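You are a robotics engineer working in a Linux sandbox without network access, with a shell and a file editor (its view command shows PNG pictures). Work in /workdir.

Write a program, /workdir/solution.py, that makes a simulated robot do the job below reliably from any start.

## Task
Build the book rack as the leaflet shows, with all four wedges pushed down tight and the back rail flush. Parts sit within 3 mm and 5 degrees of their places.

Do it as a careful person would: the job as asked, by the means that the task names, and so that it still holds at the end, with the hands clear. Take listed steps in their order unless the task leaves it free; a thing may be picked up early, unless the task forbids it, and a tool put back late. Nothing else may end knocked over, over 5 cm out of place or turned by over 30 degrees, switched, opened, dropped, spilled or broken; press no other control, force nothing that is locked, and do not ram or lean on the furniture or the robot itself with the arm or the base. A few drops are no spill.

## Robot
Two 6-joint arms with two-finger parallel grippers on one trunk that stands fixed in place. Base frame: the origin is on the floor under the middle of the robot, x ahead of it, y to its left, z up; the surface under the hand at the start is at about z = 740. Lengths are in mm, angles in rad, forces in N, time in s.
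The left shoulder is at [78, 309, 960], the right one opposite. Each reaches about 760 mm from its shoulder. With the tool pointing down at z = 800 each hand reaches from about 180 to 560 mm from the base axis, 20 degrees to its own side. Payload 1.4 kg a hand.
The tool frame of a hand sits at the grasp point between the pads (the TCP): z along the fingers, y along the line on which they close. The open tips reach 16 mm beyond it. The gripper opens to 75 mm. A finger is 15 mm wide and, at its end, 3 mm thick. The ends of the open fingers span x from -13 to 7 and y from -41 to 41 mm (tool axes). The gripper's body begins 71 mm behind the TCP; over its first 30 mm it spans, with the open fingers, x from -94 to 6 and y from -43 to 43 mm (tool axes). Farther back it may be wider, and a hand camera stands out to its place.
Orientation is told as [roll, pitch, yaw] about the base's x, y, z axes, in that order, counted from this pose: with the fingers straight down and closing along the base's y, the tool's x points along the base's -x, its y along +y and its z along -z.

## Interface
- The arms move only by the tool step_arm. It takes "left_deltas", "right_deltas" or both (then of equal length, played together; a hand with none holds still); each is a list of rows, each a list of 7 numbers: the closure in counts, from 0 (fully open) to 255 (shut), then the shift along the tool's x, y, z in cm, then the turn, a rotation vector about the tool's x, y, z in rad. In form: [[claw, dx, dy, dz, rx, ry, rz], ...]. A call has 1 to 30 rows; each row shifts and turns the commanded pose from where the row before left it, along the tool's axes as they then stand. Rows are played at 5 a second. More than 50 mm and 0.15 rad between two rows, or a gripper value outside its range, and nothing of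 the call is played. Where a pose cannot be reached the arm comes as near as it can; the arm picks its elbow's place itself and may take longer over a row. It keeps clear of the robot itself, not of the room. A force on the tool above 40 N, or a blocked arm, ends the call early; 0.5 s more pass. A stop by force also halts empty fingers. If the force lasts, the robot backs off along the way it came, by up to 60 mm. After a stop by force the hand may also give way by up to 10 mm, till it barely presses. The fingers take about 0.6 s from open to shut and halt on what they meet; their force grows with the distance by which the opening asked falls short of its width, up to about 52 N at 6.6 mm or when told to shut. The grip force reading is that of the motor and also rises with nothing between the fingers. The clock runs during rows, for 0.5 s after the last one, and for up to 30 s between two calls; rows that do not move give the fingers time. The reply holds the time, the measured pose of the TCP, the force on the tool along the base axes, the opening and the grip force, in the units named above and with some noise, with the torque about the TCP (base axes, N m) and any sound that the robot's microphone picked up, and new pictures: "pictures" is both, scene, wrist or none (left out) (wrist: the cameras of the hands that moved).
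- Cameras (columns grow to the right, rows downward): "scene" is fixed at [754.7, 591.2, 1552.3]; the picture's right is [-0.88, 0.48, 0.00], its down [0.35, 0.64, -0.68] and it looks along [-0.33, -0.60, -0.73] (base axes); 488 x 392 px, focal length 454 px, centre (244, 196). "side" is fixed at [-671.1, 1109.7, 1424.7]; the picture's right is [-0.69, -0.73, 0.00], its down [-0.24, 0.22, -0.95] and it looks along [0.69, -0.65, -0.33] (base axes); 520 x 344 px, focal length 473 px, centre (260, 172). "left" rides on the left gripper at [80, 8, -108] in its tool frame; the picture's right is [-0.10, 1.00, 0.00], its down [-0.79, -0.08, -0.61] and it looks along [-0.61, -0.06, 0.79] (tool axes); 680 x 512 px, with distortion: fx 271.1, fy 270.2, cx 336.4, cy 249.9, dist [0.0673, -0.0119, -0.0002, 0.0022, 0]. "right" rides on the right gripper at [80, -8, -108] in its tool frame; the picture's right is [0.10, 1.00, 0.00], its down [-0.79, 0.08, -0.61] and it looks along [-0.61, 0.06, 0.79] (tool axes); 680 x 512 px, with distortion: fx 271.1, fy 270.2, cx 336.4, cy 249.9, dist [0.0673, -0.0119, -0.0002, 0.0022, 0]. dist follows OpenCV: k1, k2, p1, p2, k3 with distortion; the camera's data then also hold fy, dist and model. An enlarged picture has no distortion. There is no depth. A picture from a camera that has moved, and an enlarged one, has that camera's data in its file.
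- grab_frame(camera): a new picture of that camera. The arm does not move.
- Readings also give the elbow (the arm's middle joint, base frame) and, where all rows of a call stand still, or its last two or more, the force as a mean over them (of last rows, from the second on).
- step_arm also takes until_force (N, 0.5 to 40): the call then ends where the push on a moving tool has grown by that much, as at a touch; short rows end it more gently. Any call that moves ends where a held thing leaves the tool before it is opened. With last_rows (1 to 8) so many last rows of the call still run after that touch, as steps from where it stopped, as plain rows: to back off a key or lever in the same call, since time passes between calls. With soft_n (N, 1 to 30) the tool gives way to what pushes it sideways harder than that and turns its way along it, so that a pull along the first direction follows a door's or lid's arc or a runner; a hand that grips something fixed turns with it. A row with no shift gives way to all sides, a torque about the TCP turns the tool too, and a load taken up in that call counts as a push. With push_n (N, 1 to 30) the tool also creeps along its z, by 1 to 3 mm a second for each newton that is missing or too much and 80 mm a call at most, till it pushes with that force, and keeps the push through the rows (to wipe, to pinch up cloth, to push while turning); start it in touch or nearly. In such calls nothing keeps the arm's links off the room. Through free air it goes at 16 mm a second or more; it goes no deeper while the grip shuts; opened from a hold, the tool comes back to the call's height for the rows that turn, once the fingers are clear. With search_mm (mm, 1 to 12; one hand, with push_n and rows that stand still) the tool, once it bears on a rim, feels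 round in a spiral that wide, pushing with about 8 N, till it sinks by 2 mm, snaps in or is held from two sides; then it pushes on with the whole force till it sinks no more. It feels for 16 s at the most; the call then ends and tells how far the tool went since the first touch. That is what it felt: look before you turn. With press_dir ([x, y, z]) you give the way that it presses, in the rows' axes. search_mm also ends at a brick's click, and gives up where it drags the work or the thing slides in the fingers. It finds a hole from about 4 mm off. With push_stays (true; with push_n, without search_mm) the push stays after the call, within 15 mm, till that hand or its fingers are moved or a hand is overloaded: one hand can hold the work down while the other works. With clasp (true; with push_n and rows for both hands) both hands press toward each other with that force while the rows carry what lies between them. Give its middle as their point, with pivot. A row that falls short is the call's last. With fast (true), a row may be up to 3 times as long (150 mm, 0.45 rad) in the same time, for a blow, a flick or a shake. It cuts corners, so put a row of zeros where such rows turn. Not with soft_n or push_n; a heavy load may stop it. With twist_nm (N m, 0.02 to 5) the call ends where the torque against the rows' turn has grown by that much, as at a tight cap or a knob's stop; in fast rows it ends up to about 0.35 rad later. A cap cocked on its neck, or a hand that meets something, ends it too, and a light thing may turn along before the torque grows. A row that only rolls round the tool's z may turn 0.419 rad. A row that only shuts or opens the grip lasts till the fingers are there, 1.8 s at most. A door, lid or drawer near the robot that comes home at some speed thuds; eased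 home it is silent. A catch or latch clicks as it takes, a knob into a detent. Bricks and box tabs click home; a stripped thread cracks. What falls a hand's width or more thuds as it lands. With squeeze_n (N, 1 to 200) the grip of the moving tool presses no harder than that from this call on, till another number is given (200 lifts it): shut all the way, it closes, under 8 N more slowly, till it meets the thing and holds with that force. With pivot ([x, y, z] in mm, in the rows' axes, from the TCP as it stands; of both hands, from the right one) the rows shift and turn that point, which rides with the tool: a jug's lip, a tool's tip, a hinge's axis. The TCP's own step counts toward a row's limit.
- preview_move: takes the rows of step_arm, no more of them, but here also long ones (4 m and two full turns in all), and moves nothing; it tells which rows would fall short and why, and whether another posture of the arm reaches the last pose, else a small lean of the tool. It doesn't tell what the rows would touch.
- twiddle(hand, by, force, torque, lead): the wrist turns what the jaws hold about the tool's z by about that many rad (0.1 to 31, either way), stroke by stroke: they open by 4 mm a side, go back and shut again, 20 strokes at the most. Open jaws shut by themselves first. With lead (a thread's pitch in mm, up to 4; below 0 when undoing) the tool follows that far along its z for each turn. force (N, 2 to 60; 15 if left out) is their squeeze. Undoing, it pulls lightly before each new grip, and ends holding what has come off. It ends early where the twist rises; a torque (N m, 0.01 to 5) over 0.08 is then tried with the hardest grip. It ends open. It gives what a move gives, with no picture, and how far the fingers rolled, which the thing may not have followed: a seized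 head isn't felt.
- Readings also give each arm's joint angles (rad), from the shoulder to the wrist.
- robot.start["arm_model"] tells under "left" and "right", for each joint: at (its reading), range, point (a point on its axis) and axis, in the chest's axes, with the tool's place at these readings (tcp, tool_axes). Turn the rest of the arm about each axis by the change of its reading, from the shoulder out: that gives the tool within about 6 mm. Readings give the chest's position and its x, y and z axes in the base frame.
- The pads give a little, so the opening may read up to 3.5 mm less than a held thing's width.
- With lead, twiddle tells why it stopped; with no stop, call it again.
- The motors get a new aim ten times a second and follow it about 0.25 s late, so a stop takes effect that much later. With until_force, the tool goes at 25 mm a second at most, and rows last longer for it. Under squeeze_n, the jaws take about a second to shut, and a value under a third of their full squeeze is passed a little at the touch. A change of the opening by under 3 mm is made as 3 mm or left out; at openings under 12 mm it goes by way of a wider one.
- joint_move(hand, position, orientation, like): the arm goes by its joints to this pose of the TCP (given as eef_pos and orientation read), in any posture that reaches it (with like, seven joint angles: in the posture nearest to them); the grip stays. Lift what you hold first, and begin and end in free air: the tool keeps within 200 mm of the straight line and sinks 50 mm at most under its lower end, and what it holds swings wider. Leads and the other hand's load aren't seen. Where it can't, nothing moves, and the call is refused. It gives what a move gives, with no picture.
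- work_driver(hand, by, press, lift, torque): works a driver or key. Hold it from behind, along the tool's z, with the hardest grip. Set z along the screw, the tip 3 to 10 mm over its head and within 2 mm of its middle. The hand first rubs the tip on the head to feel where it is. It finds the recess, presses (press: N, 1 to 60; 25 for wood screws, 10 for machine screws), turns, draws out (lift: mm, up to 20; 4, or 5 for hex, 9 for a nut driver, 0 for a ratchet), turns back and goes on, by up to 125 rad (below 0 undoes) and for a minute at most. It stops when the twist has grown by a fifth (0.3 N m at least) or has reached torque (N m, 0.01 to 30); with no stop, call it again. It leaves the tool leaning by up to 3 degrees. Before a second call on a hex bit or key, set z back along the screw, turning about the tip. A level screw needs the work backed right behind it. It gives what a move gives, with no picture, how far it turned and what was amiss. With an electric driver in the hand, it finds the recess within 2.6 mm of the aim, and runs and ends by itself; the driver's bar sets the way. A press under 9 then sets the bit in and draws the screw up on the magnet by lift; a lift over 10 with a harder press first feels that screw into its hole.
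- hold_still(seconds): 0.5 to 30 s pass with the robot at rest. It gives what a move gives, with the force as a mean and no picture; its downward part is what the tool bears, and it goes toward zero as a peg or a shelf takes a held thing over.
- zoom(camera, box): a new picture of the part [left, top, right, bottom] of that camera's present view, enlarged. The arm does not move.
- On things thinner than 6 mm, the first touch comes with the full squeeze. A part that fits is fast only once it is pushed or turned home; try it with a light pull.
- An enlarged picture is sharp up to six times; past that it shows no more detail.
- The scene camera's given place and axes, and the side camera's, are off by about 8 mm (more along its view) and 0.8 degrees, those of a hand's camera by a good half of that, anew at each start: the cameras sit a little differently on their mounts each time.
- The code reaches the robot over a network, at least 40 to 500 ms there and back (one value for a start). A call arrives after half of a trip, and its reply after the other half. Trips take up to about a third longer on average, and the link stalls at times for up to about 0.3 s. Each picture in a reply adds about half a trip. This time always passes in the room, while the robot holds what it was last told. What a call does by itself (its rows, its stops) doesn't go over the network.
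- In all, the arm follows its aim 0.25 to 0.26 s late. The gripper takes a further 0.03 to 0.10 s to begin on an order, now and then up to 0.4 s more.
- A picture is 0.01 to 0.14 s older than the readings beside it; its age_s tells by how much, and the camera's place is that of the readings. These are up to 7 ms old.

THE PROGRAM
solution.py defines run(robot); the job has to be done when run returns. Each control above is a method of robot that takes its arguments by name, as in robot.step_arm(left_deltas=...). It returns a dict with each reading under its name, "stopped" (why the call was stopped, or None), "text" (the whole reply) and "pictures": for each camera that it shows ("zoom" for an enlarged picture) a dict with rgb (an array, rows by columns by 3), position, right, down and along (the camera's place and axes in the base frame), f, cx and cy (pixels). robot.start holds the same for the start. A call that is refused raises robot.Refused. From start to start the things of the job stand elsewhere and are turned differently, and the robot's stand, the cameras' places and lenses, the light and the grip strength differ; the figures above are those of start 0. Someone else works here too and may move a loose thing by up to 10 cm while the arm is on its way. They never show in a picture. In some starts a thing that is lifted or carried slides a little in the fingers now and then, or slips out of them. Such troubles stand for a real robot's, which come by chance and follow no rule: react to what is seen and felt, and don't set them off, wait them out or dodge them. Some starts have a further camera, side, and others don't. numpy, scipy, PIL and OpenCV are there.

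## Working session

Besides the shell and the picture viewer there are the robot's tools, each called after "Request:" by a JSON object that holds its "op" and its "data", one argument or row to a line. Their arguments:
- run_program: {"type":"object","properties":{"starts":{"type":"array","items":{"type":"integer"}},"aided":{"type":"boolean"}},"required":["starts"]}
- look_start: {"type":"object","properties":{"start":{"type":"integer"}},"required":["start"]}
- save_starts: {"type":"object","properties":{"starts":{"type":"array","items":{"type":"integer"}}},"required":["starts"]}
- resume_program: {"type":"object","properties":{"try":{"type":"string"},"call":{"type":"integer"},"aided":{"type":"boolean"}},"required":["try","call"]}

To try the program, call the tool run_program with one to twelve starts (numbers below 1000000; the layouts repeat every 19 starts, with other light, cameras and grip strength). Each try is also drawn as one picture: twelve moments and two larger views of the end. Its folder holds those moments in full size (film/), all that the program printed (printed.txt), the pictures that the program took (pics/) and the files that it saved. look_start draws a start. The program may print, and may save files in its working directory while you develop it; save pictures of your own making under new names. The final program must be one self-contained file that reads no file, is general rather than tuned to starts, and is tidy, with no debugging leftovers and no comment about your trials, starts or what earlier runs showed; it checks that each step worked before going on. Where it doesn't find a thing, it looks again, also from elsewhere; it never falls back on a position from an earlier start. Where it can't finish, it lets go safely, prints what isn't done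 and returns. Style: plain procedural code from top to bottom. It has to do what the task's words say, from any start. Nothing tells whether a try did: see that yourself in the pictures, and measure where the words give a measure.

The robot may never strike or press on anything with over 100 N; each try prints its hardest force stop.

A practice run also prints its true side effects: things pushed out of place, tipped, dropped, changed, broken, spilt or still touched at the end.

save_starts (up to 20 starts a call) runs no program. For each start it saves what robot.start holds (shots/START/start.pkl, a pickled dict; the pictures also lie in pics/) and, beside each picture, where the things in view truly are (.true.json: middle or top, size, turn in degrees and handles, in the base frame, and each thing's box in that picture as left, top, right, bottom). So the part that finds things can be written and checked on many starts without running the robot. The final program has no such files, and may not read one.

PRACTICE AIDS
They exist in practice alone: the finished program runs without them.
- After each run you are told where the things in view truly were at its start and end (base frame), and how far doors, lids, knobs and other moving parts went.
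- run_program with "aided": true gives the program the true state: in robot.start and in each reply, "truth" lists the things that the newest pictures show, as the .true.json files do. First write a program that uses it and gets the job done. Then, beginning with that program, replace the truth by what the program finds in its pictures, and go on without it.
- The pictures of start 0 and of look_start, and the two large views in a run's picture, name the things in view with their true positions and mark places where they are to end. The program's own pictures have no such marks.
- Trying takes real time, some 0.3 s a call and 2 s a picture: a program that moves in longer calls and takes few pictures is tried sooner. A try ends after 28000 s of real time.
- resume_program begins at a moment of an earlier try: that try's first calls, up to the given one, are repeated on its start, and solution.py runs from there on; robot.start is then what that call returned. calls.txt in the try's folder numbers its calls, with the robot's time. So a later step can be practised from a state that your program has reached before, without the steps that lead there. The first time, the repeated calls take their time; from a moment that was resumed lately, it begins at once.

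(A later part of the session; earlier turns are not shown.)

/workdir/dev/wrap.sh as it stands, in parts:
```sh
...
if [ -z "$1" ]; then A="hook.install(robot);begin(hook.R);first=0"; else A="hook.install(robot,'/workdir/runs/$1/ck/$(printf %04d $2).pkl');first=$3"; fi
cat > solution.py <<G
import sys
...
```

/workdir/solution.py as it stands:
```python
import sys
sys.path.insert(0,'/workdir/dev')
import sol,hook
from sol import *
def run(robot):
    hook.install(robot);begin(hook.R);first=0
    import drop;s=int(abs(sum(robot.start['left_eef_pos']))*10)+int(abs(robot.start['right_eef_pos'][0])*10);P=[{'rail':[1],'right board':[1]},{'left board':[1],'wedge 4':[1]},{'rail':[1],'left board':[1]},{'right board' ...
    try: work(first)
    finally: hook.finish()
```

```bash
cd /workdir; cat src/e_motion.py src/f_steps.py src/g_hands.py
```

```text
# ---------------------------------------------------------------- moving

FRICTION = np.array([0.45, 1.4, 1.2, 1.2, 1.1, 0.8]) * DEG
STIFFNESS = np.array([80, 80, 80, 10, 10, 10]) * 1000.0
LIGHT_PULL = np.array([1.5, 1.5, 1.5, 6, 6, 4]) * DEG
WEIGHT = {"left board": 1.2, "right board": 1.2, "divider": 0.6, "rail": 0.6}
EMPTY = 3
UP = np.array([0, 0, 1.0])
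TRUNK = np.array([(-200, 110), (-400, 400), (0, 1010)])
# Room that the arms keep out of, counted from the stands: the leaflet behind, the other kit to the left, the wall to the right.
KEEP_OUT = np.array([(165, 450, -650, 50, 0, 40), (200, 450, -650, 50, 0, 280), (-220, 150, 215, 900, 0, 25),
                     (-220, 150, 420, 900, 0, 180), (-900, 500, -1200, -860, 0, 900)], float).reshape(-1, 3, 2)


def aimed(heading, lean):
    """The tool's axes when it leans so far from straight down, pointing toward this heading, its camera behind."""
    return turn(z=heading) @ turn(y=-lean) @ DOWN


def joints_for(hand, tool):
    """The joint readings at which the tool truly has this pose, kept within the joints' ranges."""
    q = inverse(hand, inv(where(hand + " base")) @ tool)[0] - joint_error(hand)
    q[2] = max(q[2], 0.45)
    return np.clip(q, JOINT_RANGE[:, 0] + 0.035, JOINT_RANGE[:, 1] - 0.035)


def tool_at(hand, q):
    return where(hand + " base") @ forward(hand, q + joint_error(hand))[0]


def strain(hand, tool):
    """How near a pose is to the end of the arm's reach, to a joint's limit or to the trunk: 0 is easy, over 1 is too near."""
    q, room = inverse(hand, inv(where(hand + " base")) @ tool)
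    q = q - joint_error(hand)
    free = np.minimum(q - JOINT_RANGE[:, 0], JOINT_RANGE[:, 1] - q).min()
    trunk = norm(np.maximum(np.abs((tool @ arms[hand]["mount"])[:3, 3]) - TRUNK[:, 1], 0))
    return max(0, (0.35 - free) / 0.29, (60 - room) / 52, (q[2] - 2.5) / 0.3, (abs(q[0]) - 1.1) / 0.4,
               (abs(q[4] - np.pi / 2) - 0.9) / 0.4, (90 - trunk) / 50)


def arm_boxes(hand):
    return [(solid["boxes"] * norm(M[:3, :3], axis=0)[:, None], M / np.r_[norm(M[:3, :3], axis=0), 1])
            for solid, M in robot_solids(hand)]


def obstacles(hand, leaving_out=()):
    """The boxes of all that an arm must not touch, each with its pose."""
    boxes = part_boxes([*leaving_out, arms[hand]["holds"]]) + arm_boxes(OTHER[hand]) + [(TRUNK[None], np.eye(4))]
    return boxes + ([(KEEP_OUT, where("stands"))] if "stands" in parts() else [])


def arm_dots(hand, q, opening):
    """Points all over an arm at these joint readings, and over what it holds."""
    tool, held = tool_at(hand, q), arms[hand]["holds"]
    solids = gripper_solids(tool, opening) + link_solids(hand, q)[1:]
    if held:
        solids.append((things[held]["shape"], tool @ things[held]["pose"]))
    return np.vstack([apply(M, solid["dots"]) for solid, M in solids])


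def clearance(hand, q, opening, boxes):
    """How far an arm keeps from boxes; the table counts as 10 mm lower than it is."""
    dots = arm_dots(hand, q, opening)
    return min(gap(dots, boxes), dots[:, 2].min() - TABLE + 10)


def send(hand, commands):
    """Plays joint commands as rows."""
    arm, rows, poses = arms[hand], [], []
    last = arm["command"]
    for q in commands:
        goal, start = forward(hand, np.clip(q, JOINT_RANGE[:, 0] + 0.005, JOINT_RANGE[:, 1] - 0.005))[0], last
        distance, angle = apart(start, goal)
        count = int(max(distance / 45, angle / 8)) + 1
        for i in range(count):
            step = inv(last) @ blend(start, goal, (i + 1) / count)
            move, twist = np.round(step[:3, 3] / 10, 2), np.round(rotvec(step), 3)
            last = last @ pose(cv2.Rodrigues(twist)[0], move * 10)
            rows.append([arm["claw"], *move.tolist(), *twist.tolist()])
            poses.append(last)
    for i in range(0, len(rows), 30):
        reply = note(session["robot"].step_arm(**{hand + "_deltas": rows[i:i + 30]}))
        arm["command"] = poses[i:i + 30][-1]
        short = [text for key, text in reply.items() if key.startswith(hand + " hand out of reach")]
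        if short and not reply["stopped"]:
            session["dev"]("SHORT", short)  # DEV
            note(session["robot"].joint_move(hand=hand, position=reply[hand + "_eef_pos"], orientation=reply[hand + "_orientation"]))
        if short or reply["stopped"]:
            arm.update(command=reading(reply, hand), aim=arm["q"], way=np.zeros(6), push=np.zeros(6))
            raise Trouble("the %s hand was stopped: %s" % (hand, reply["stopped"] or short[0]))
        if arm["holds"] and arm["opening"] < EMPTY:
            raise Trouble("the %s has slipped out of the %s hand" % (arm["holds"], hand))


def give(hand, q, force, point):
    """By how much the soft joints must be commanded past these angles to push with this force at this point of the tool."""
    tool, twists, _ = forward(hand, q + joint_error(hand))
    return np.r_[force, np.cross(apply(tool, point), force)] @ twists / STIFFNESS


def led(hand, path):
    """The commands that take the arm along these joint readings. Each joint is led by as much as friction holds it back."""
    arm, commands = arms[hand], []
    for q in path:
        arm["way"], arm["aim"] = np.clip(arm["way"] + (q - arm["aim"]) / 0.001, -1, 1), q
        lead = arm["lead"].mean(0) + arm["way"] * np.diff(arm["lead"], axis=0)[0] / 2
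        commands.append(q + lead + give(hand, q, UP * WEIGHT.get(arm["holds"], 0), (0, 0, 15)))
    return commands


def rest(hand):
    """The commands that let the arm come to rest and then take the lead off."""
    arm = arms[hand]
    commands = led(hand, [arm["aim"]])
    arm["way"] = np.zeros(6)
    return commands + led(hand, [arm["aim"]])


def line(hand, stops, speed):
    """Joint readings along straight lines from the present aim through these tool poses, at so many mm a row."""
    path, start = [], tool_at(hand, arms[hand]["aim"])
    for stop in stops:
        distance, angle = apart(start, stop)
        count = int(max(distance, 4 * angle) / speed) + 1
        path += [joints_for(hand, blend(start, stop, (i + 1) / count)) for i in range(count)]
        start = stop
    return path


def glide(hand, *stops, speed=6):
    """Moves along straight lines."""
    send(hand, led(hand, line(hand, stops, speed)) + rest(hand))


def tow(hand, *stops, speed=6):
    """Moves along straight lines against friction: where the arm falls short it aims farther, up to a light pull."""
    path, extra = line(hand, stops, speed), np.zeros(6)
    send(hand, led(hand, path))
    for _ in range(4):
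        distance, angle = apart(where(hand), stops[-1])
        if distance < 3 and angle < 1:
            break
        short = path[-1] - arms[hand]["q"]
        extra = np.clip(extra + short + np.clip(short / 0.003, -1, 1) * FRICTION * 0.1, -LIGHT_PULL, LIGHT_PULL)
        send(hand, [led(hand, path[-1:])[0] + extra] * 2)


def route(hand, goal, level):
    """Joint readings that lead up to a level, across and down to the goal."""
    start = tool_at(hand, arms[hand]["aim"])
    over = [joints_for(hand, shift(z=max(0, level - M[2, 3])) @ M) for M in (start, goal)]
    stops, path = [arms[hand]["aim"], *over, joints_for(hand, goal)], [arms[hand]["aim"]]
    for a, b in zip(stops, stops[1:]):
        if norm(b - a) > 1e-4:
            count = int(max(np.abs(b - a).max() / 0.075, apart(tool_at(hand, a), tool_at(hand, b))[0] / 22)) + 2
            path += [a + (b - a) * (1 - np.cos(np.pi * (i + 1) / count)) / 2 for i in range(count)]
    return path


def travel(hand, goal):
    """Goes to a tool pose by the lowest way that keeps clear of everything, leaving a load room to sink in the fingers."""
    boxes, margin = obstacles(hand), 34 if arms[hand]["holds"] else 22
    lowest, options = min(goal[2, 3], where(hand)[2, 3]), []
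    for lift in (0, 25, 50, 80, 110, 145, 180, 230, 290, 360):
        path = route(hand, goal, lowest + lift)
        tools = [tool_at(hand, q) for q in path]
        gaps = np.array([clearance(hand, q, arms[hand]["opening"], boxes) for q in path])
        ends = [gaps[k] - 2 + 0.15 * np.array([apart(M, tools[k])[0] for M in tools]) for k in (0, -1)]
        options.append((np.max(np.minimum(margin, np.minimum(*ends)) - gaps), lift, path))
        if options[-1][0] <= 0:
            break
    short, _, path = min(options, key=lambda option: option[0])
    if short > margin - 6 or gaps[-1] < 0:
        raise Trouble("the %s hand has no clear way" % hand)
    send(hand, led(hand, path[1:]) + rest(hand))
    if np.abs(arms[hand]["q"] - path[-1]).max() > 4 * DEG:
        raise Trouble("the %s hand has met something" % hand)


def run_up(hand, goal, direction):
    """Joint readings that back off a little and come to a pose with every joint turning as it will for a move this way."""
    q = joints_for(hand, goal)
    way = np.where(joints_for(hand, shift(*direction) @ goal) >= q, 1, -1)
    return [q - way * FRICTION * share for share in (0.4, 0.8, 0.8, 0.79, 0.55, 0.3, 0.1, 0)]


def settle(hand, goal, direction=-UP, within=0.8):
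    """Brings the tool to a pose in free air as exactly as it will go, learning the joints' friction."""
    arm = arms[hand]
    for _ in range(3):
        commands = led(hand, run_up(hand, goal, direction))
        side = (arm["way"] > 0).astype(int), np.arange(6)
        send(hand, commands + commands[-1:] + rest(hand))
        distance, angle = apart(where(hand), goal)
        if distance > 12:
            raise Trouble("the %s hand has met something" % hand)
        arm["lead"][side] += 0.7 * (arm["aim"] - arm["q"])
        arm["lead"] = np.clip(arm["lead"], np.outer([-1.6, 0.4], FRICTION), np.outer([-0.4, 1.6], FRICTION))
        session["dev"]("settle", hand, (arm["aim"] - arm["q"]) / DEG, apart(where(hand), goal))  # DEV
        if distance < within and angle < within / 2:
            break


def relax(hand):
    """Takes the push off: the arm is to stay where it is."""
    arm = arms[hand]
    arm["way"] = np.zeros(6)
    if norm(arm["push"]) > 4 * DEG:
        shove(hand, [], 0 * UP)
        doubt(hand + " slack", 4 * SLACK)
    arm.update(aim=arm["q"], push=np.zeros(6))
    send(hand, led(hand, [arm["q"]]))


def set_claw(hand, opening):
    arms[hand]["claw"] = int(np.clip(round(255 * (1 - opening / 75)), 0, 255))
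    note(session["robot"].step_arm(**{hand + "_deltas": [[arms[hand]["claw"], 0, 0, 0, 0, 0, 0]] * 3}))


def park(*hands):
    for hand in hands:
        ahead = 130 * (arms[hand]["holds"] == "rail")
        goal = (shift(100, 580, 1000) @ aimed(50, 8) if hand == "left" else shift(250, -295, 1000) @ aimed(0, 8)) @ shift(-ahead)
        if np.abs(joints_for(hand, goal) - arms[hand]["q"]).max() > 4 * DEG:
            travel(hand, goal)


def camera_toward(hand, target, heading, tilt, distance):
    """The tool pose from which the hand's camera sees a point past the fingers, looking so far from straight down."""
    axes = aimed(heading, tilt - 18)
    return shift(*target) @ axes @ shift(*-(arms[hand]["mount"][:3, 3] + distance * np.array([-np.sin(18 * DEG), 0, np.cos(18 * DEG)])))


def shove(hand, stops, force, point=(0, 0, 0), speed=3):
    """Moves along straight lines, or stays, while the push at a point of the tool changes evenly to this force."""
    arm = arms[hand]
    path = line(hand, stops, speed) if stops else [arm["aim"]] * 8
    pushes = np.linspace(arm["push"], give(hand, path[-1], force, point), len(path) + 1)[1:]
    arm["push"] = pushes[-1]
    send(hand, led(hand, path) + pushes)


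# ---------------------------------------------------------------- getting to know the table

WORKSPACE = ((230, 740), (-520, 620))
UPRIGHT = [np.eye(4)]
IN_PLACE = spread(0.6, 0.6, 0.5, 2, 0.7, 0.5)


def view_from(hand, target, swing, tilt, distance):
    """Takes a hand's camera to a view of a point, swung so far from the way that the arm points. Tells whether it could."""
    heading = np.arctan2(target[1] - 300 * SIDE[hand], target[0] - 60) / DEG + swing
    goal = camera_toward(hand, target, heading, tilt, distance)
    if strain(hand, goal) > 1 or clearance(hand, joints_for(hand, goal), 75, obstacles(hand)) < 40:
        return False
    travel(hand, goal)
    return True


def watch(hand, target, heading, room):
    """Takes a free hand's camera to where it sees a point from about this heading, leaving the other arm so much room."""
    options, best = [], (np.inf, None)
    for swing, tilt, distance in product((0, 15, -15, 30, -30, 45, -45), (62, 52, 42), (260, 310, 360, 420)):
        goal = camera_toward(hand, target, heading + swing, tilt, distance)
        if strain(hand, goal) < 1:
            options.append((strain(hand, goal) + abs(swing) / 60 + (62 - tilt) / 50 + distance / 250, goal))
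    boxes, blinds = obstacles(hand), obstacles(hand, [arms[OTHER[hand]]["holds"]])
    for cost, goal in sorted(options, key=lambda option: option[0]):
        if cost > best[0]:
            break
        q, sight = joints_for(hand, goal), np.linspace(target, (goal @ arms[hand]["mount"])[:3, 3], 30)[3:]
        spare = gap(arm_dots(hand, q, 75), arm_boxes(OTHER[hand]))
        cost += max(0, room - spare) / 20 + 2 * (gap(sight, blinds) < 0)
        if cost < best[0] and spare > 80 and clearance(hand, q, 75, boxes) > 40:
            best = cost, goal
    if best[1] is None:
        raise Trouble("the %s hand finds no place to watch from" % hand)
    set_claw(hand, 75)
    travel(hand, best[1])


def views_of(region):
    """Views of a region of the table, one after the other: the fixed camera's, then the hands' from several sides."""
    corners = np.array([(x, y, z) for x in region[0] for y in region[1] for z in (TABLE, TABLE + 100)])
    yield photograph("scene", corners)
    x, y = np.mean(region, 1)
    for hand in sorted(HANDS, key=lambda hand: -SIDE[hand] * y):
        own = (x, y + SIDE[hand] * max(0, np.ptp(region[1]) / 2 - 400), TABLE)
        for swing, tilt in ((0, 40), (-35, 45), (35, 45), (0, 55)):
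            if view_from(hand, own, swing * SIDE[hand], tilt, 430):
                yield photograph(hand)
        park(hand)
        yield photograph("scene", corners)


def seek(name, solid, rests, *regions):
    """Looks for a part in one region after the other, from all sides if need be."""
    if name in things:
        things[name]["shape"] = None
    for region in regions:
        for view in views_of(region):
            match_all(view)
            if find(view, name, solid, rests, region):
                return park(*HANDS)
    raise Trouble("the %s was not found" % name)


def table_top():
    """The region of the table in which loose parts can be."""
    return where("stands")[:2, 3:] + [(-245, 150), (-860, 190)]


def survey():
    """Finds the kit, and sets the arms and cameras right by looking at it from several sides."""
    start = session["robot"].start
    for hand in HANDS:
        if not match_fingers(hand, start["pictures"][hand]):
            raise Trouble("the %s camera does not show its fingers" % hand)
    park(*HANDS)
    seek("shelf", SHELF, turned(UPRIGHT, 90), WORKSPACE)
    seek("stands", FULL_STANDS, turned(UPRIGHT, 30, 1), WORKSPACE)
    things["stands"].update(shape=STANDS, play=np.zeros((6, 6)))
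    for name, (solid, place) in KIT.items():
        believe(name, spread(0.6, 0.4, 0.4, 0.6, 0.3, 0.5), parent="stands", pose=place, shape=solid, play=IN_PLACE)
    seek("rail", RAIL, turned(UPRIGHT, 90, 2), table_top() + [(0, 0), (140, -230)], table_top())
    for hand in HANDS:
        s = SIDE[hand]
        shelf, stand = where("shelf")[:3, 3], apply(where("stands"), (-60, -300 + 240 * s, 0))
        for target, swing, tilt, distance in ((shelf, 0, 42, 430), (stand, -15 * s, 45, 330), (shelf, -35 * s, 48, 340)):
            if view_from(hand, target, swing, tilt, distance):
                look(hand)
        park(hand)


# ---------------------------------------------------------------- taking and letting go

IN_HAND = spread(2.5, 0.2, 2.5, 0.7, 3, 0.7)


def reverse(name):
    """Counts a part that looks the same from both ends as turned round."""
    at, A = things[name]["at"], adjoint(turn(z=180))
    things[name]["pose"] = things[name]["pose"] @ turn(z=180)
    session["cov"][at, :] = A @ session["cov"][at, :]
    session["cov"][:, at] = session["cov"][:, at] @ A.T
    things[name]["play"] = about(turn(z=180), things[name]["play"])


def recheck(name, hand):
    if not shows(hand, name):
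        raise Trouble("the %s is not where it was" % name)


def ranked_grips(name, grips, opening, hands, later=()):
    """The hands and grips that reach a part, both where it is and at its later poses, the easiest first."""
    options, ranked = [], []
    either_way = name in ("rail", *WEDGES) and things[name]["parent"] not in HANDS
    for hand, yaw, (grip, cost) in product(hands, (0, 180) if either_way else (0,), grips):
        worst = max(strain(hand, M @ grip) for M in (where(name) @ turn(z=yaw), *later))
        if worst < 1:
            options.append((worst + cost, hand, grip, yaw))
    boxes = {hand: obstacles(hand, [name]) for hand in hands}
    for cost, hand, grip, yaw in sorted(options, key=lambda option: option[0])[:40]:
        here = where(name) @ turn(z=yaw)
        rooms = [clearance(hand, joints_for(hand, M @ grip), opening, boxes[hand]) for M in (here, shift(z=30) @ here, *later)]
        if min(rooms[:2]) > 3:
            ranked.append((cost + max(0, 20 - min(rooms)) / 14, hand, grip, yaw))
    return sorted(ranked, key=lambda option: option[0])


def take(name, grips, width, hands=HANDS, later=(), spare=24):
    """Grips a part where it stands, looking at it from close by first. Gives the hand."""
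    if things[name]["parent"] in hands:
        return things[name]["parent"]
    ranked = ranked_grips(name, grips, width + spare, [hand for hand in hands if not arms[hand]["holds"]], later)
    if not ranked:
        raise Trouble("no hand can reach the " + name)
    _, hand, grip, yaw = ranked[0]
    session["dev"]("grip", name, ranked[0][0], hand, yaw)  # DEV
    if yaw:
        reverse(name)
    set_claw(hand, width + spare)
    travel(hand, shift(z=62) @ where(name) @ grip)
    recheck(name, hand)
    settle(hand, shift(z=24) @ where(name) @ grip, within=1.5)
    recheck(name, hand)
    glide(hand, shift(z=14) @ where(name) @ grip, where(name) @ grip, speed=4)
    session["dev"]("grasp error", v6(inv(where(name) @ grip) @ where(hand)))  # DEV
    set_claw(hand, 0)
    session["dev"]("closed", arms[hand]["opening"], v6(inv(where(name) @ grip) @ where(hand)))  # DEV
    if not width - 5 < arms[hand]["opening"] < width + 2:
        raise Trouble("the %s hand missed the %s" % (hand, name))
    relax(hand)
    seize(hand, name, grip)
    return hand


def seize(hand, name, grip):
    """Notes a part as held. The pads have turned it square to them and drawn it to their middle."""
    off = twist_of(inv(grip) @ inv(where(name)) @ where(hand))
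    grip = grip @ expo(off * (1, 0, 1, 0, 1, 0))
    things[name]["before"] = {key: things[name][key] for key in ("parent", "pose", "play")}
    believe(name, about(grip, spread(1, 0.3, 1, 0.7, 1.2, 0.7)), parent=hand, pose=inv(grip), play=about(grip, IN_HAND))
    arms[hand]["holds"] = name


def grip_for(hand, M):
    """The tool pose that puts the held part at this pose."""
    return M @ inv(things[arms[hand]["holds"]]["pose"])


def release(hand, parent, place, cov, play):
    """Opens the hand. The part is then taken to be at this place on its parent."""
    name = arms[hand]["holds"]
    relax(hand)
    set_claw(hand, arms[hand]["opening"] + 18)
    arms[hand]["holds"] = None
    believe(name, cov, parent=parent, pose=place, play=play)


def lift(hand, height=40):
    glide(hand, shift(z=height) @ where(hand))


def leave_on_table(hand):
    M = where(arms[hand]["holds"])
    release(hand, None, shift(M[0, 3], M[1, 3], TABLE) @ turn(z=yaw_of(M)), spread(3, 3, 0.2, 0.1, 0.1, 2), ON_TABLE)
```

```bash
cd /workdir; cat src/h_steps.py
```

```text
# ---------------------------------------------------------------- the steps of the leaflet

def rail_grips(places, rolls=(0,)):
    return [(shift(0, y, 21 if roll else 17.6) @ turn(y=roll) @ aimed(90, lean), abs(y) / 300 + abs(roll) / 20 + abs(lean - 25) / 100)
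            for y in places for lean in (10, 25, 40) for roll in rolls]


def clear_rail():
    """Stands the rail to the right of the stands, out of the way."""
    spots = [where("stands") @ shift(x, -735, 0) @ turn(z=yaw) for x in (-100, -70, -40) for yaw in (90, -90)]
    grips = rail_grips((0, 40, -40, 80, -80), (0, 12, -12, 24, -24))
    if min(apart(spot, where("rail"))[0] for spot in spots) < 40 and not arms["right"]["holds"]:
        return
    hand = take("rail", grips, 12, ["right"])
    lift(hand)
    look(hand)
    spot = min(spots, key=lambda M: strain(hand, grip_for(hand, M)))
    travel(hand, grip_for(hand, shift(z=36) @ spot))
    look(hand)
    settle(hand, grip_for(hand, shift(z=14) @ spot), within=2)
    glide(hand, grip_for(hand, shift(z=-3) @ spot), speed=3)
    leave_on_table(hand)
    lift(hand)
    recheck("rail", hand)
    park(hand)


def shelf_way(goal, hand=None):
    """Poses along which the shelf slides to the goal. It and the hand that holds it keep as clear of the stands as can be."""
    start, boxes, ways = where("shelf"), part_boxes(["shelf"]), []
    for swing, back, along in product((0.5, 1, 0.15), (0.5, 0.25, 0, 0.8), (0.5, 0.75, 1, 0.1)):
        bend = pose(blend(start, goal, swing)[:3, :3], start[:3, 3] + (goal - start)[:3, 3] * (back, along, 0))
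        way = [blend(a, b, share) for a, b in ((start, bend), (bend, goal)) for share in np.arange(1, 7) / 6]
        dots = [arm_dots(hand, joints_for(hand, grip_for(hand, M)), 28) if hand else apply(M, SHELF["dots"]) for M in way]
        gaps = np.array([gap(points, boxes) for points in dots])
        reach = max(1, *[strain(hand, grip_for(hand, M)) for M in way]) if hand else 1
        ways.append((np.sum(np.maximum(0, 20 - gaps) ** 2) + 1000 * (reach - 1), way))
        if ways[-1][0] == 0:
            break
    return min(ways, key=lambda option: option[0])[1]


def place_shelf():
    """Step 1: slides the shelf by a tenon to where both hands can work on it."""
    grips = [(shift(x, 140 * end, 41) @ turn(y=roll) @ aimed(heading * end, lean), abs(roll) / 12 + abs(lean - 25) / 100 + (heading > 0) / 4)
             for x in (-32, 32) for end in (1, -1) for heading in (-90, 90) for lean in (10, 25, 40) for roll in (0, 12, -12, 24, -24)]
    goal = where("stands") @ shift(-166, -376, 0)
    for _ in range(5):
        if apart(goal, where("shelf"))[1] > 90:
            reverse("shelf")
        distance, angle = apart(goal, where("shelf"))
        session["dev"]("shelf off", distance, angle)  # DEV
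        room = min(gap(apply(where("shelf") @ shift(y=y), BOARD["dots"]), [(STANDS["boxes"], where("stands"))]) for y in (-176, 176))
        if distance < 12 and angle < 3 and room > 9:
            return
        hand = take("shelf", grips, 28, later=shelf_way(goal)[1::2])
        tow(hand, *[grip_for(hand, M) for M in shelf_way(goal, hand)], speed=10)
        session["dev"]("dragged", v6(inv(goal) @ where("shelf")))  # DEV
        leave_on_table(hand)
        lift(hand)
        recheck("shelf", hand)
        park(hand)
    raise Trouble("the shelf is not where it can be worked on")


def corners(*ranges):
    return list(product(*ranges))


def above(name, place):
    """How far the highest corner of a part stands above where it would be at this place on the shelf."""
    dots = things[name]["shape"]["dots"]
    return np.max((apply(on_shelf(name), dots) - apply(place, dots))[:, 2])


def on_shelf(name):
    return inv(where("shelf")) @ where(name)


def held_to(hand, place):
    """The tool pose that puts the held part at this place on the shelf."""
    return grip_for(hand, where("shelf") @ place)


def inspect(points, touched=(), hands=HANDS):
    """Looks at some points of the rack with the hands' cameras. Parts that were touched may have moved."""
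    for name in touched:
        doubt(name, things[name]["play"])
    fits = [look(hand, apply(where("shelf"), points), touched) for hand in hands]
    for name in ("shelf", *touched):
        seen = [fit[name] for fit in fits if fit[name] is not None]
        if seen and max(seen) < GOOD_FIT:
            raise Trouble("the %s is not where it was" % name)


def start_board(hand, joint):
    """Brings the held end board onto the ends of the tenons, with the other hand watching."""
    name, s, aside = hand + " board", SIDE[hand], 0.0
    lift(hand)
    travel(hand, held_to(hand, shift(0, s * 178, 36)))
    watch(OTHER[hand], apply(where("shelf"), (0, s * 145, 45)), s * 75, 100)
    inspect(joint, [name])
    for _ in range(6):
        settle(hand, held_to(hand, shift(aside, s * 169, 4)), within=1.3)
        inspect(joint)
        session["dev"]("hover", v6(on_shelf(name)))  # DEV
        way = [held_to(hand, shift(aside + x, s * y, -2)) for x, y in ((0, 167), (0, 157), (2.5, 153), (-2.5, 149), (0, 144))]
        shove(hand, way, where("shelf")[:3, :3] @ (0, -s, -1.5), apply(things[name]["pose"], (0, 0, 20)), 2.5)
        relax(hand)
        inspect(joint, ["shelf"])
        session["dev"]("in", v6(on_shelf(name)))  # DEV
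        if on_tenons(name):
            return
        aside = np.clip(aside - 0.6 * on_shelf(name)[0, 3], -3, 3)
        glide(hand, held_to(hand, shift(aside, s * 172, 8)))
    raise Trouble("the %s does not go onto the tenons" % name)


def on_tenons(name):
    x, y, z = on_shelf(name)[:3, 3]
    return abs(x) < 5 and abs(y) < 159 and z < 5


def fit_board(hand):
    """Step 2: slides an end board over the tenons, up to the shoulder."""
    name, s = hand + " board", SIDE[hand]
    grips = [(shift(-3, 0, 75) @ aimed(0, lean), abs(lean - 25) / 50) for lean in (10, 18, 25, 32, 40)]
    joint = corners((-75, 75), (s * 80, s * 175), (0, 125))
    if not any(on_tenons(side + " board") for side in HANDS):
        place_shelf()
    take(name, grips, 15, [hand], [where("shelf") @ shift(y=s * y) for y in (117, 175)])
    if not on_tenons(name):
        start_board(hand, joint)
    for force in (2.5, 3, 3.5, 4):
        out, point = s * on_shelf(name)[1, 3], apply(things[name]["pose"], (0, 0, 15))
        shove(hand, [held_to(hand, shift(0, s * out, -2))], where("shelf")[:3, :3] @ (0, -1.5 * s, -2), point, 2)
        shove(hand, [held_to(hand, shift(0, s * 115, -1))], where("shelf")[:3, :3] @ (0, -s * force, -2), point, 2.5)
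        relax(hand)
        things["shelf"]["pose"] = where("shelf") @ shift(y=s * min(0, s * on_shelf(name)[1, 3] - 117.5))
        inspect(joint, ["shelf"])
        session["dev"]("home", v6(on_shelf(name)))  # DEV
        if not 118.7 < s * on_shelf(name)[1, 3] < out - 4:
            break
    release(hand, "shelf", shift(y=on_shelf(name)[1, 3]), spread(0.7, 1, 0.2, 0.5, 0.2, 0.7), about(shift(z=39), spread(0.3, 0.4, 0.1, 1, 0.1, 0.4)))
    lift(hand)
    inspect(joint, ["shelf", name])
    session["dev"]("left", v6(on_shelf(name)))  # DEV
    if s * on_shelf(name)[1, 3] > 119.5:
        raise Trouble("the %s is not up to the shoulder" % name)
    park(OTHER[hand], hand)


WEDGE_GRIP = shift(0, 7.5, 63) @ aimed(-90, 40)


def wedge_place(x, end, out, height, lean=4):
    """A wedge's pose on the shelf with its tip so far out from the middle and so high, leaning away from the board."""
    return shift(x, end * out, height) @ turn(z=90 - 90 * end) @ turn(x=-lean)


def ease_in(hand, mouth, corner, tilt, points, heading=None, back=2.5, hover=6, depth=12, force=2):
    """Works the held part into a tight opening: tilted, one corner first, over to the walls beside it, then straight down.

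    mouth is the part's place on the shelf when that corner is level with the rim. With a heading, the other hand watches from there."""
    name, corner = arms[hand]["holds"], np.array(corner, float)
    toward, watchers = np.sign(corner) * (1, 1, 0), [hand] if heading is None else [hand, OTHER[hand]]

    def place(share, aside, height):
        return shift(z=height) @ mouth @ shift(*corner - aside * toward) @ turn(*share * np.array(tilt)) @ shift(*-corner)

    def tool(share, aside, height):
        return held_to(hand, place(share, aside, height))

    travel(hand, tool(1, back + 1.5, hover + 28))
    if heading is not None:
        watch(OTHER[hand], apply(where("shelf"), np.mean(points, 0)), heading, 120)
    inspect(points, [name], watchers)
    for again in range(5):
        if again:
            relax(hand)
            glide(hand, shift(z=14) @ where(hand), tool(1, back, hover + 6))
            inspect(points, ["shelf"], watchers)
        for _ in range(3):
            settle(hand, tool(1, back, hover), within=1.3)
            inspect(points, (), watchers)
            session["dev"]("hover", v6(inv(place(1, back, hover)) @ on_shelf(name)))  # DEV
            if norm((where(hand) - tool(1, back, hover))[:2, 3]) < 1.8:
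                break
        sideways, point = 2 * (where("shelf") @ mouth)[:3, :3] @ toward / norm(toward), apply(things[name]["pose"], corner)
        if hover > 10:
            shove(hand, [tool(1, back, 7)], -1.5 * UP, point, 2)
            inspect(points, (), watchers)
            session["dev"]("gate", v6(inv(place(1, back, 7)) @ on_shelf(name)), above(name, place(1, back, 7)))  # DEV
            if above(name, place(1, back, 7)) > 5:
                continue
        shove(hand, [tool(1, back, -2)], -force * UP, point, 1.5)
        shove(hand, [tool(1, 0, -3)], sideways - 2 * UP, point, 0.7)
        shove(hand, [tool(0, 0, -5)], sideways - 2 * UP, point)
        shove(hand, [tool(0, 0.3, -depth)], -(force + 1) * UP, point)
        inspect(points, ["shelf"], watchers)
        session["dev"]("in", v6(inv(mouth) @ on_shelf(name)))  # DEV
        if above(name, mouth) < -5:
            return
    raise Trouble("the %s does not go in" % name)


def bear_down(hand, name, force, point):
    """Pushes a gripped part straight down at one of its points."""
    relax(hand)
    shove(hand, [], -force * UP, apply(relative(name, hand)[0], point))
    session["dev"]("bear", force, session["robot"].last[hand + "_ft_force"])  # DEV
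    relax(hand)


def stand_wedge(hand, taker):
    """Stands the held wedge on its tip on the shelf, where the taker can get the right grip on it."""
    name, options = arms[hand]["holds"], []
    for x, y, yaw in corners((-35, 0, 35), (-60, -30, 30, 60), range(0, 360, 15)):
        M = where("shelf") @ shift(x, y, 39) @ turn(z=yaw)
        for other in (M @ WEDGE_GRIP, M @ turn(z=180) @ WEDGE_GRIP):
            options.append((max(strain(hand, grip_for(hand, M)), strain(taker, other)) + abs(x) / 200, M, other))
    boxes = part_boxes([name])
    for cost, M, other in sorted(options, key=lambda option: option[0])[:60]:
        room = [clearance(h, joints_for(h, shift(z=20 * (h == hand)) @ tool), 34, boxes) for h, tool in ((hand, grip_for(hand, M)), (taker, other))]
        if cost < 1.1 and min(room) > 15:
            break
    else:
        raise Trouble("there is no place to hand the %s over" % name)
    spot = inv(where("shelf")) @ M
    session["dev"]("station", cost, v6(spot))  # DEV
    points = apply(spot, corners((-50, 50), (-50, 50), (0, 90)))
    travel(hand, held_to(hand, shift(z=36) @ spot))
    inspect(points, [name], [hand])
    settle(hand, held_to(hand, shift(z=8) @ spot), within=1.3)
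    inspect(points, (), [hand])
    shove(hand, [held_to(hand, shift(z=-2) @ spot)], -1 * UP, speed=2)
    inspect(points, (), [hand])
    session["dev"]("stood", v6(inv(spot) @ on_shelf(name)))  # DEV
    here = on_shelf(name)
    release(hand, "shelf", shift(*here[:2, 3], 39) @ turn(z=yaw_of(here)), spread(1.5, 1.5, 0.1, 0.1, 0.1, 2), spread(1, 1, 0, 0, 0, 2))
    lift(hand)
    inspect(points, (), [hand])
    park(hand)


def fetch_wedge(name, hand):
    """Gets a wedge into a hand, gripped so that the fingers will clear the end board."""
    if things[name]["parent"] == OTHER[hand] or (things[name]["parent"] != hand and not ranked_grips(name, [(WEDGE_GRIP, 0)], 34, [hand])):
        carrier = take(name, [(shift(0, 3, 66) @ aimed(-90, lean), abs(lean - 25) / 100) for lean in (0, 12, 25, 40)], 10)
        lift(carrier)
        stand_wedge(carrier, hand)
    take(name, [(WEDGE_GRIP, 0)], 10, [hand])
    lift(hand)


def fit_wedge(name, hand, x):
    """Step 3: puts a wedge through a tenon, lets it settle, grips it anew and pushes it down tight."""
    end = SIDE[hand]
    points = corners((-60, 60), (120 * end, 160 * end), (10, 115))
    fetch_wedge(name, hand)
    mouth = wedge_place(x, end, 129.5, 39, 5)
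    side = min((1, -1), key=lambda side: strain(hand, held_to(hand, mouth @ turn(y=8 * side))))
    ease_in(hand, mouth, (5 * side, -4.5, 0), (-2, 8 * side, 0), points, depth=18)
    release(hand, "shelf", wedge_place(x, end, 129.5, 7), spread(0.3, 0.2, 3, 0.3, 0.7, 0.7), spread(0, 0.2, 2, 0.3, 0, 0))
    inspect(points, (), [hand])
    session["dev"]("dropped", v6(on_shelf(name)))  # DEV
    for force in (17, 21, 25):
        glide(hand, where(name) @ shift(y=1) @ WEDGE_GRIP, speed=3)
        set_claw(hand, 0)
        bear_down(hand, name, force, (0, 15, 30))
        set_claw(hand, 28)
        glide(hand, where(name) @ shift(0, 2, 25) @ WEDGE_GRIP)
        inspect(points, ["shelf", name, hand + " board"], [hand])
        session["dev"]("pressed", force, v6(on_shelf(name)))  # DEV
        if on_shelf(name)[2, 3] < 6.2:
            lift(hand, 20)
            return park(hand)
    raise Trouble("the %s does not go down" % name)


def notch_of(hand):
    """How far out from the middle of the shelf the notch of an end board lies."""
    return SIDE[hand] * apply(on_shelf(hand + " board"), (49, 0, 113))[1]


def square_boards():
    """The wedges tip the end boards inward. Both hands draw their tops apart till they stand upright again."""
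    points = {hand: corners((-70, 70), (80 * SIDE[hand], 155 * SIDE[hand]), (10, 125)) for hand in HANDS}
    upright = {hand: shift(10, 117.5 * SIDE[hand], 103) @ aimed(0, 15) for hand in HANDS}
    for most in (9, 12, 15):
        for hand in HANDS:
            set_claw(hand, 36)
            travel(hand, shift(z=55) @ where("shelf") @ upright[hand])
            inspect(points[hand], ["shelf", hand + " board"], [hand])
            settle(hand, shift(z=38) @ where("shelf") @ upright[hand], within=2)
            glide(hand, where("shelf") @ upright[hand], speed=4)
        session["dev"]("notches before", notch_of("left"), notch_of("right"))  # DEV
        for hand in HANDS:
            set_claw(hand, 0)
            relax(hand)
        for force, hand in product([*range(3, most, 3), *range(most, -1, -3)], HANDS):
            shove(hand, [], where("shelf")[:3, :3] @ (0, SIDE[hand] * force, -3), (0, 0, 8))
        for hand in HANDS:
            relax(hand)
            set_claw(hand, 36)
        for hand in HANDS:
            lift(hand, 55)
            inspect(points[hand], ["shelf", hand + " board"], [hand])
        session["dev"]("notches after", notch_of("left"), notch_of("right"), [round(on_shelf(n)[2, 3], 1) for n in WEDGES])  # DEV
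        if min(notch_of(hand) for hand in HANDS) > 116.6:
            break
    park(*HANDS)


def fit_divider():
    """Step 4: sets the divider's tab into the slot of the shelf."""
    hand, seat = "right", shift(z=28)
    points = corners((-70, 70), (-40, 40), (20, 125))
    take("divider", [(shift(0, 0, 55) @ aimed(0, lean), abs(lean - 20) / 50) for lean in (10, 20, 30, 40)], 12, [hand], [where("shelf") @ seat])
    lift(hand)
    ease_in(hand, shift(z=39), (-25, 6, 0), (-8, -7, 0), points, -60, depth=11)
    bear_down(hand, "divider", 8, (0, 0, 11))
    release(hand, "shelf", seat, spread(0.4, 0.3, 1, 0.5, 0.5, 0.6), spread(0.2, 0.2, 1, 0.5, 1, 0.3))
    lift(hand, 55)
    inspect(points, ["shelf", "divider", "left board", "right board"])
    session["dev"]("divider", v6(on_shelf("divider")), v6(on_shelf("left board")), v6(on_shelf("right board")))  # DEV
    if above("divider", seat) > 2.5:
        raise Trouble("the divider is not down on the shelf")
    park(OTHER[hand], hand)


def fit_rail():
    """Step 5: lets the rail down over the boards, slides it back into their notches and pushes it flush."""
    hand, points = "right", corners((25, 70), (-145, 145), (80, 150))
    if things["rail"]["parent"] == "shelf":
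        take("rail", rail_grips((-60,)), 12, [hand])
    clear_rail()
    if min(notch_of(side) for side in HANDS) < 116.8:
        square_boards()
    seat = shift(49, (notch_of("left") - notch_of("right")) / 2, 92)
    take("rail", rail_grips((-60,)), 12, [hand], [where("shelf") @ seat])
    lift(hand)
    ease_in(hand, shift(z=13.5) @ seat, (6, 0, 14.5), (0, 10, 0), points, -45, back=7, hover=20, depth=14, force=3)
    bear_down(hand, "rail", 10, (0, -20, 14))
    release(hand, "shelf", seat, spread(0.6, 0.6, 1.5, 0.7, 2, 0.3), spread(0.2, 0.2, 1, 0.5, 1, 0.1))
    lift(hand)
    inspect(points, ["shelf", "rail", "left board", "right board"])
    session["dev"]("rail", v6(on_shelf("rail")), above("rail", seat))  # DEV
    if above("rail", seat) > 2.5:
        raise Trouble("the rail is not flush")
    park(OTHER[hand], hand)
```

```bash
cd /workdir; cat src/i_run.py
```

```text
# ---------------------------------------------------------------- when something goes wrong

def resting(name):
    """The ways in which a part can rest on the table, upright first."""
    tips = [turn(y=90), turn(y=-90)] if name == "rail" else [turn(x=90), turn(x=-90)]
    if name in WEDGES:
        tips = [turn(y=90), turn(y=-90), turn(x=86), turn(x=-86)]
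    return UPRIGHT + [shift(z=-apply(M, SHAPES[name]["dots"])[:, 2].min()) @ M for M in tips if name != "shelf"]


def locate(name, near):
    """Finds a part again: where it was last, or round a point, or anywhere on the table. What sits on it has gone with it."""
    spot = apply(where(name), SHAPES[name]["dots"]).mean(0)
    has_place = name in parts() and (name == "shelf" or things[name]["parent"])
    for hand, swing in product(sorted(HANDS, key=lambda hand: -SIDE[hand] * spot[1]), (0, 30)):
        if has_place and not arms[hand]["holds"] and view_from(hand, spot, -swing * SIDE[hand], 42, 330):
            seen = shows(hand, name)
            park(hand)
            if seen:
                return
    riders = [n for n in SHAPES if things[n]["parent"] == name]
    solid = joined((SHAPES[name], np.eye(4)), *[(SHAPES[n], things[n]["pose"]) for n in riders if n not in WEDGES])
    rests = turned([turn(z=yaw_of(where("shelf"))) @ M for M in resting(name)], 90 if name in ("shelf", "rail", *WEDGES) else 180)
    for n in riders:
        things[n]["shape"] = None
    top = table_top()
    seek(name, solid, rests, np.clip(near[:2, None] + (-160, 160), top[:, :1], top[:, 1:]), top)
    for n in (name, *riders):
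        things[n]["shape"] = SHAPES[n]
    things[name]["fallen"] = where(name)[2, 2] < 0.5


def fallen_grips(name, hand):
    """Grips on a lying part, with the fingertips just clear of its lower side, and its width between them.

    A board is taken by the horn behind its notch, a wedge by its head, the rail so that one end is left for the other hand."""
    rest = max(resting(name), key=lambda M: M[2, :3] @ where(name)[2, :3])
    ways = [(180, 45), (180, 35), (0, -25), (0, -10)]
    if name == "rail":
        spots, width = [(0, -SIDE[hand] * rest[2, 0] * y, 14) for y in (25, -25, 60, 90, 132)], 28
        ways = product((90, -90), (10, 25, 40))
    elif name in WEDGES:
        spots, width = [(0, 0, 58)], 10 if abs(rest[2, 1]) > 0.5 else 17.5
    else:
        spots, width = ([(58, 0, 83)], 4) if name == "divider" else ([(61, 0, 111.5)], 10)
    grips = []
    for (swing, lean), (rank, spot) in product(ways, enumerate(apply(rest, spots))):
        axes = aimed(np.arctan2(rest[1, 2], rest[0, 2]) / DEG + swing, lean)
        tool = shift(*spot[:2], 1.2 + 6 * abs(np.sin(lean * DEG))) @ axes @ shift(z=-16)
        grips.append((inv(rest) @ tool, rank ** 2 / 20 + abs(lean - 40) / 150))
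    return grips, width


def hands_for_fallen(name):
    """The hands that can pick a lying part up, the better one first."""
    options = []
    for hand in HANDS:
        grips, width = fallen_grips(name, hand)
        options += ranked_grips(name, grips, width + 14, [hand])[:1]
    return [option[1] for option in sorted(options, key=lambda option: option[0])]


def hand_over(giver):
    """Holds the rail upright in the air, where the other hand takes it by its faces."""
    taker, grips, boxes, options = OTHER[giver], rail_grips((-105,))[1:], obstacles(giver), []
    for _ in range(2):
        reverse("rail")
        for x, y, z, yaw in product((360, 420, 480), (-100, 0, 100), (920, 980), range(-60, 61, 15)):
            M = shift(x, y, z) @ turn(z=yaw + 90 - 90 * SIDE[giver])
            tool = grip_for(giver, M)
            if inv(things["rail"]["pose"])[1, 3] > -35:
                options.append((max(strain(giver, tool), strain(taker, M @ grips[0][0])) + abs(yaw) / 300, tool))
    free = (tool for cost, tool in sorted(options, key=lambda option: option[0])
            if cost < 1.1 and clearance(giver, joints_for(giver, tool), 28, boxes) > 40)
    tool = next(free, None)
    if tool is None:
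        raise Trouble("there is no place to hand the rail over")
    session["dev"]("handover", v6(tool))  # DEV
    travel(giver, tool)
    if SIDE[giver] * where("rail")[1, 1] < 0:
        reverse("rail")
    look(giver)
    take("rail", grips, 12, [taker])
    arms[giver]["holds"] = None
    set_claw(giver, 60)
    glide(giver, where(giver) @ shift(z=-50))
    park(giver)


def set_down(hand, taker):
    """Puts what a hand holds on a free spot of the table within the taker's reach, upright if the arm can."""
    name, boxes, (xs, ys) = arms[hand]["holds"], obstacles(hand), table_top() + (40, -40)
    grip = shift(z=60) @ aimed(0, 25)
    for rest in resting(name):
        spots = [shift(x, y, TABLE) @ turn(z=yaw) @ rest
                 for x, y, yaw in product(np.linspace(*xs, 7), np.linspace(*ys, 16), range(0, 360, 30))]
        costs = [max(strain(hand, grip_for(hand, M)), strain(taker, M @ inv(rest) @ grip)) for M in spots]
        free = (spots[i] for i in np.argsort(costs) if costs[i] < 1
                and clearance(hand, joints_for(hand, grip_for(hand, shift(z=10) @ spots[i])), 40, boxes) > 18)
        spot = next(free, None)
        if spot is not None:
            break
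    else:
        raise Trouble("there is no place to put the %s down" % name)
    session["dev"]("spot", v6(spot))  # DEV
    travel(hand, grip_for(hand, shift(z=36) @ spot))
    for height in (20, 8):
        look(hand)
        settle(hand, grip_for(hand, shift(z=height) @ spot), within=1.3)
    shove(hand, [grip_for(hand, shift(z=-2) @ spot)], -1 * UP, speed=2)
    session["dev"]("stood", v6(inv(spot) @ where(name)))  # DEV
    leave_on_table(hand)
    lift(hand)
    look(hand)
    park(hand)


def stand_up(name):
    """Picks up a part that has fallen over and brings it upright. The shelf is moved first if it is in the way."""
    hand = things[name]["parent"]
    if not hand:
        if things["left board"]["parent"] == "stands" and not hands_for_fallen(name):
            place_shelf()
        hand = (hands_for_fallen(name) or HANDS)[0]
        take(name, *fallen_grips(name, hand), [hand], spare=14)
        lift(hand)
    if name == "rail":
        while hand == "left" or arms[hand]["opening"] > 20:
            hand_over(hand)
            hand = OTHER[hand]
    elif name in WEDGES:
        stand_wedge(hand, "left" if name in WEDGES[:2] else "right")
    else:
        set_down(hand, "left" if name == "left board" else "right")
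    things[name]["fallen"] = False


def back_off():
    """Takes both hands clear of the work. A hand keeps what it carries, but not what rests on the table."""
    for hand in HANDS:
        name = arms[hand]["holds"]
        if name and arms[hand]["opening"] < EMPTY:
            believe(name, things[name]["before"]["play"] + spread(1, 1, 1, 1, 1, 1), dropped=True, **things[name]["before"])
            arms[hand]["holds"] = None
        relax(hand)
        if arms[hand]["holds"] and where(name)[2, 3] < TABLE + 3:
            leave_on_table(hand)
        if not arms[hand]["holds"] and arms[hand]["opening"] < 30:
            set_claw(hand, 34)
        if where(hand)[2, 3] < TABLE + 180:
            lift(hand, 55)
    park(*sorted(HANDS, key=lambda hand: -where(hand)[2, 3]))


def recover(name):
    """Backs off and makes sure again where the shelf and a part are."""
    if name not in things:
        return back_off()
    near = {n: where(n)[:3, 3] for n in ("shelf", name)}
    back_off()
    for n in near:
        if things[n]["parent"] not in HANDS:
            locate(n, near[n])
    if things[name]["fallen"]:
        stand_up(name)


def let_go():
    back_off()
    for hand in HANDS:
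        if arms[hand]["holds"]:
            set_down(hand, hand)


# ---------------------------------------------------------------- the job

TRIES = 4
STEPS = [("find the kit", None, survey, ()),
         ("clear the rail away", "rail", clear_rail, ()),
         ("set the shelf in place", "shelf", place_shelf, ()),
         ("fit the left end board", "left board", fit_board, ("left",)),
         ("fit the right end board", "right board", fit_board, ("right",)),
         ("fit the right back wedge", "wedge 4", fit_wedge, ("wedge 4", "right", 32)),
         ("fit the right front wedge", "wedge 3", fit_wedge, ("wedge 3", "right", -32)),
         ("fit the left back wedge", "wedge 2", fit_wedge, ("wedge 2", "left", 32)),
         ("fit the left front wedge", "wedge 1", fit_wedge, ("wedge 1", "left", -32)),
         ("fit the divider", "divider", fit_divider, ()),
         ("fit the back rail", "rail", fit_rail, ())]


def attempt(name, step, arguments):
    """Does a step, starting it afresh when something goes wrong. Tells whether it worked."""
    for again in range(TRIES):
        try:
            if again:
                recover(name)
            step(*arguments)
            return True
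        except (Trouble, session["robot"].Refused) as trouble:
            print("Trouble:", trouble)
            session["dev"]("TROUBLE", trouble)  # DEV
            session["checkpoint"]("trouble")  # DEV
    return False


def run(robot):
    begin(robot)
    work(0)  # DEV
def work(first):  # DEV
    for number, (text, name, step, arguments) in enumerate(STEPS):
        if number < first: continue  # DEV
        if not attempt(name, step, arguments):
            attempt(None, let_go, ())
            print("Not done:", ", ".join(text for text, *_ in STEPS[number:]))
            return
        session["checkpoint"](text)  # DEV
    print("The book rack is built.")
```

```bash
cd /workdir; cat > dev/final.sh <<'E'
cd /workdir; cat src/[a-z]_*.py | grep -v '# DEV$' | python3 -c "
import sys,re
s=sys.stdin.read()
s=re.sub(r'\n{4,}','\n\n\n',s)
s=re.sub(r'([^\n])\n(# -{20})',r'\1\n\n\n\2',s)
s=re.sub(r'([^\n])\n\n(# -{20})',r'\1\n\n\n\2',s)
open('solution.py','w').write(s.rstrip()+'\n')"
python3 -c "import ast;ast.parse(open('/workdir/solution.py').read())"; wc -l solution.py
E
sh dev/final.sh; python3 -m pyflakes solution.py 2>&1 | head; grep -n "session\[\"dev\|log\b\|checkpoint" solution.py; awk 'length>150' solution.py | wc -l; tail -12 solution.py; cp solution.py dev/clean_038.py
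```

```text
1726 solution.py
python3.13: No module named pyflakes
398:    tones = np.log(rgb.astype(np.float32) + 12) @ TONES.T
0
            print("Trouble:", trouble)
    return False


def run(robot):
    begin(robot)
    for number, (text, name, step, arguments) in enumerate(STEPS):
        if not attempt(name, step, arguments):
            attempt(None, let_go, ())
            print("Not done:", ", ".join(text for text, *_ in STEPS[number:]))
            return
    print("The book rack is built.")
```

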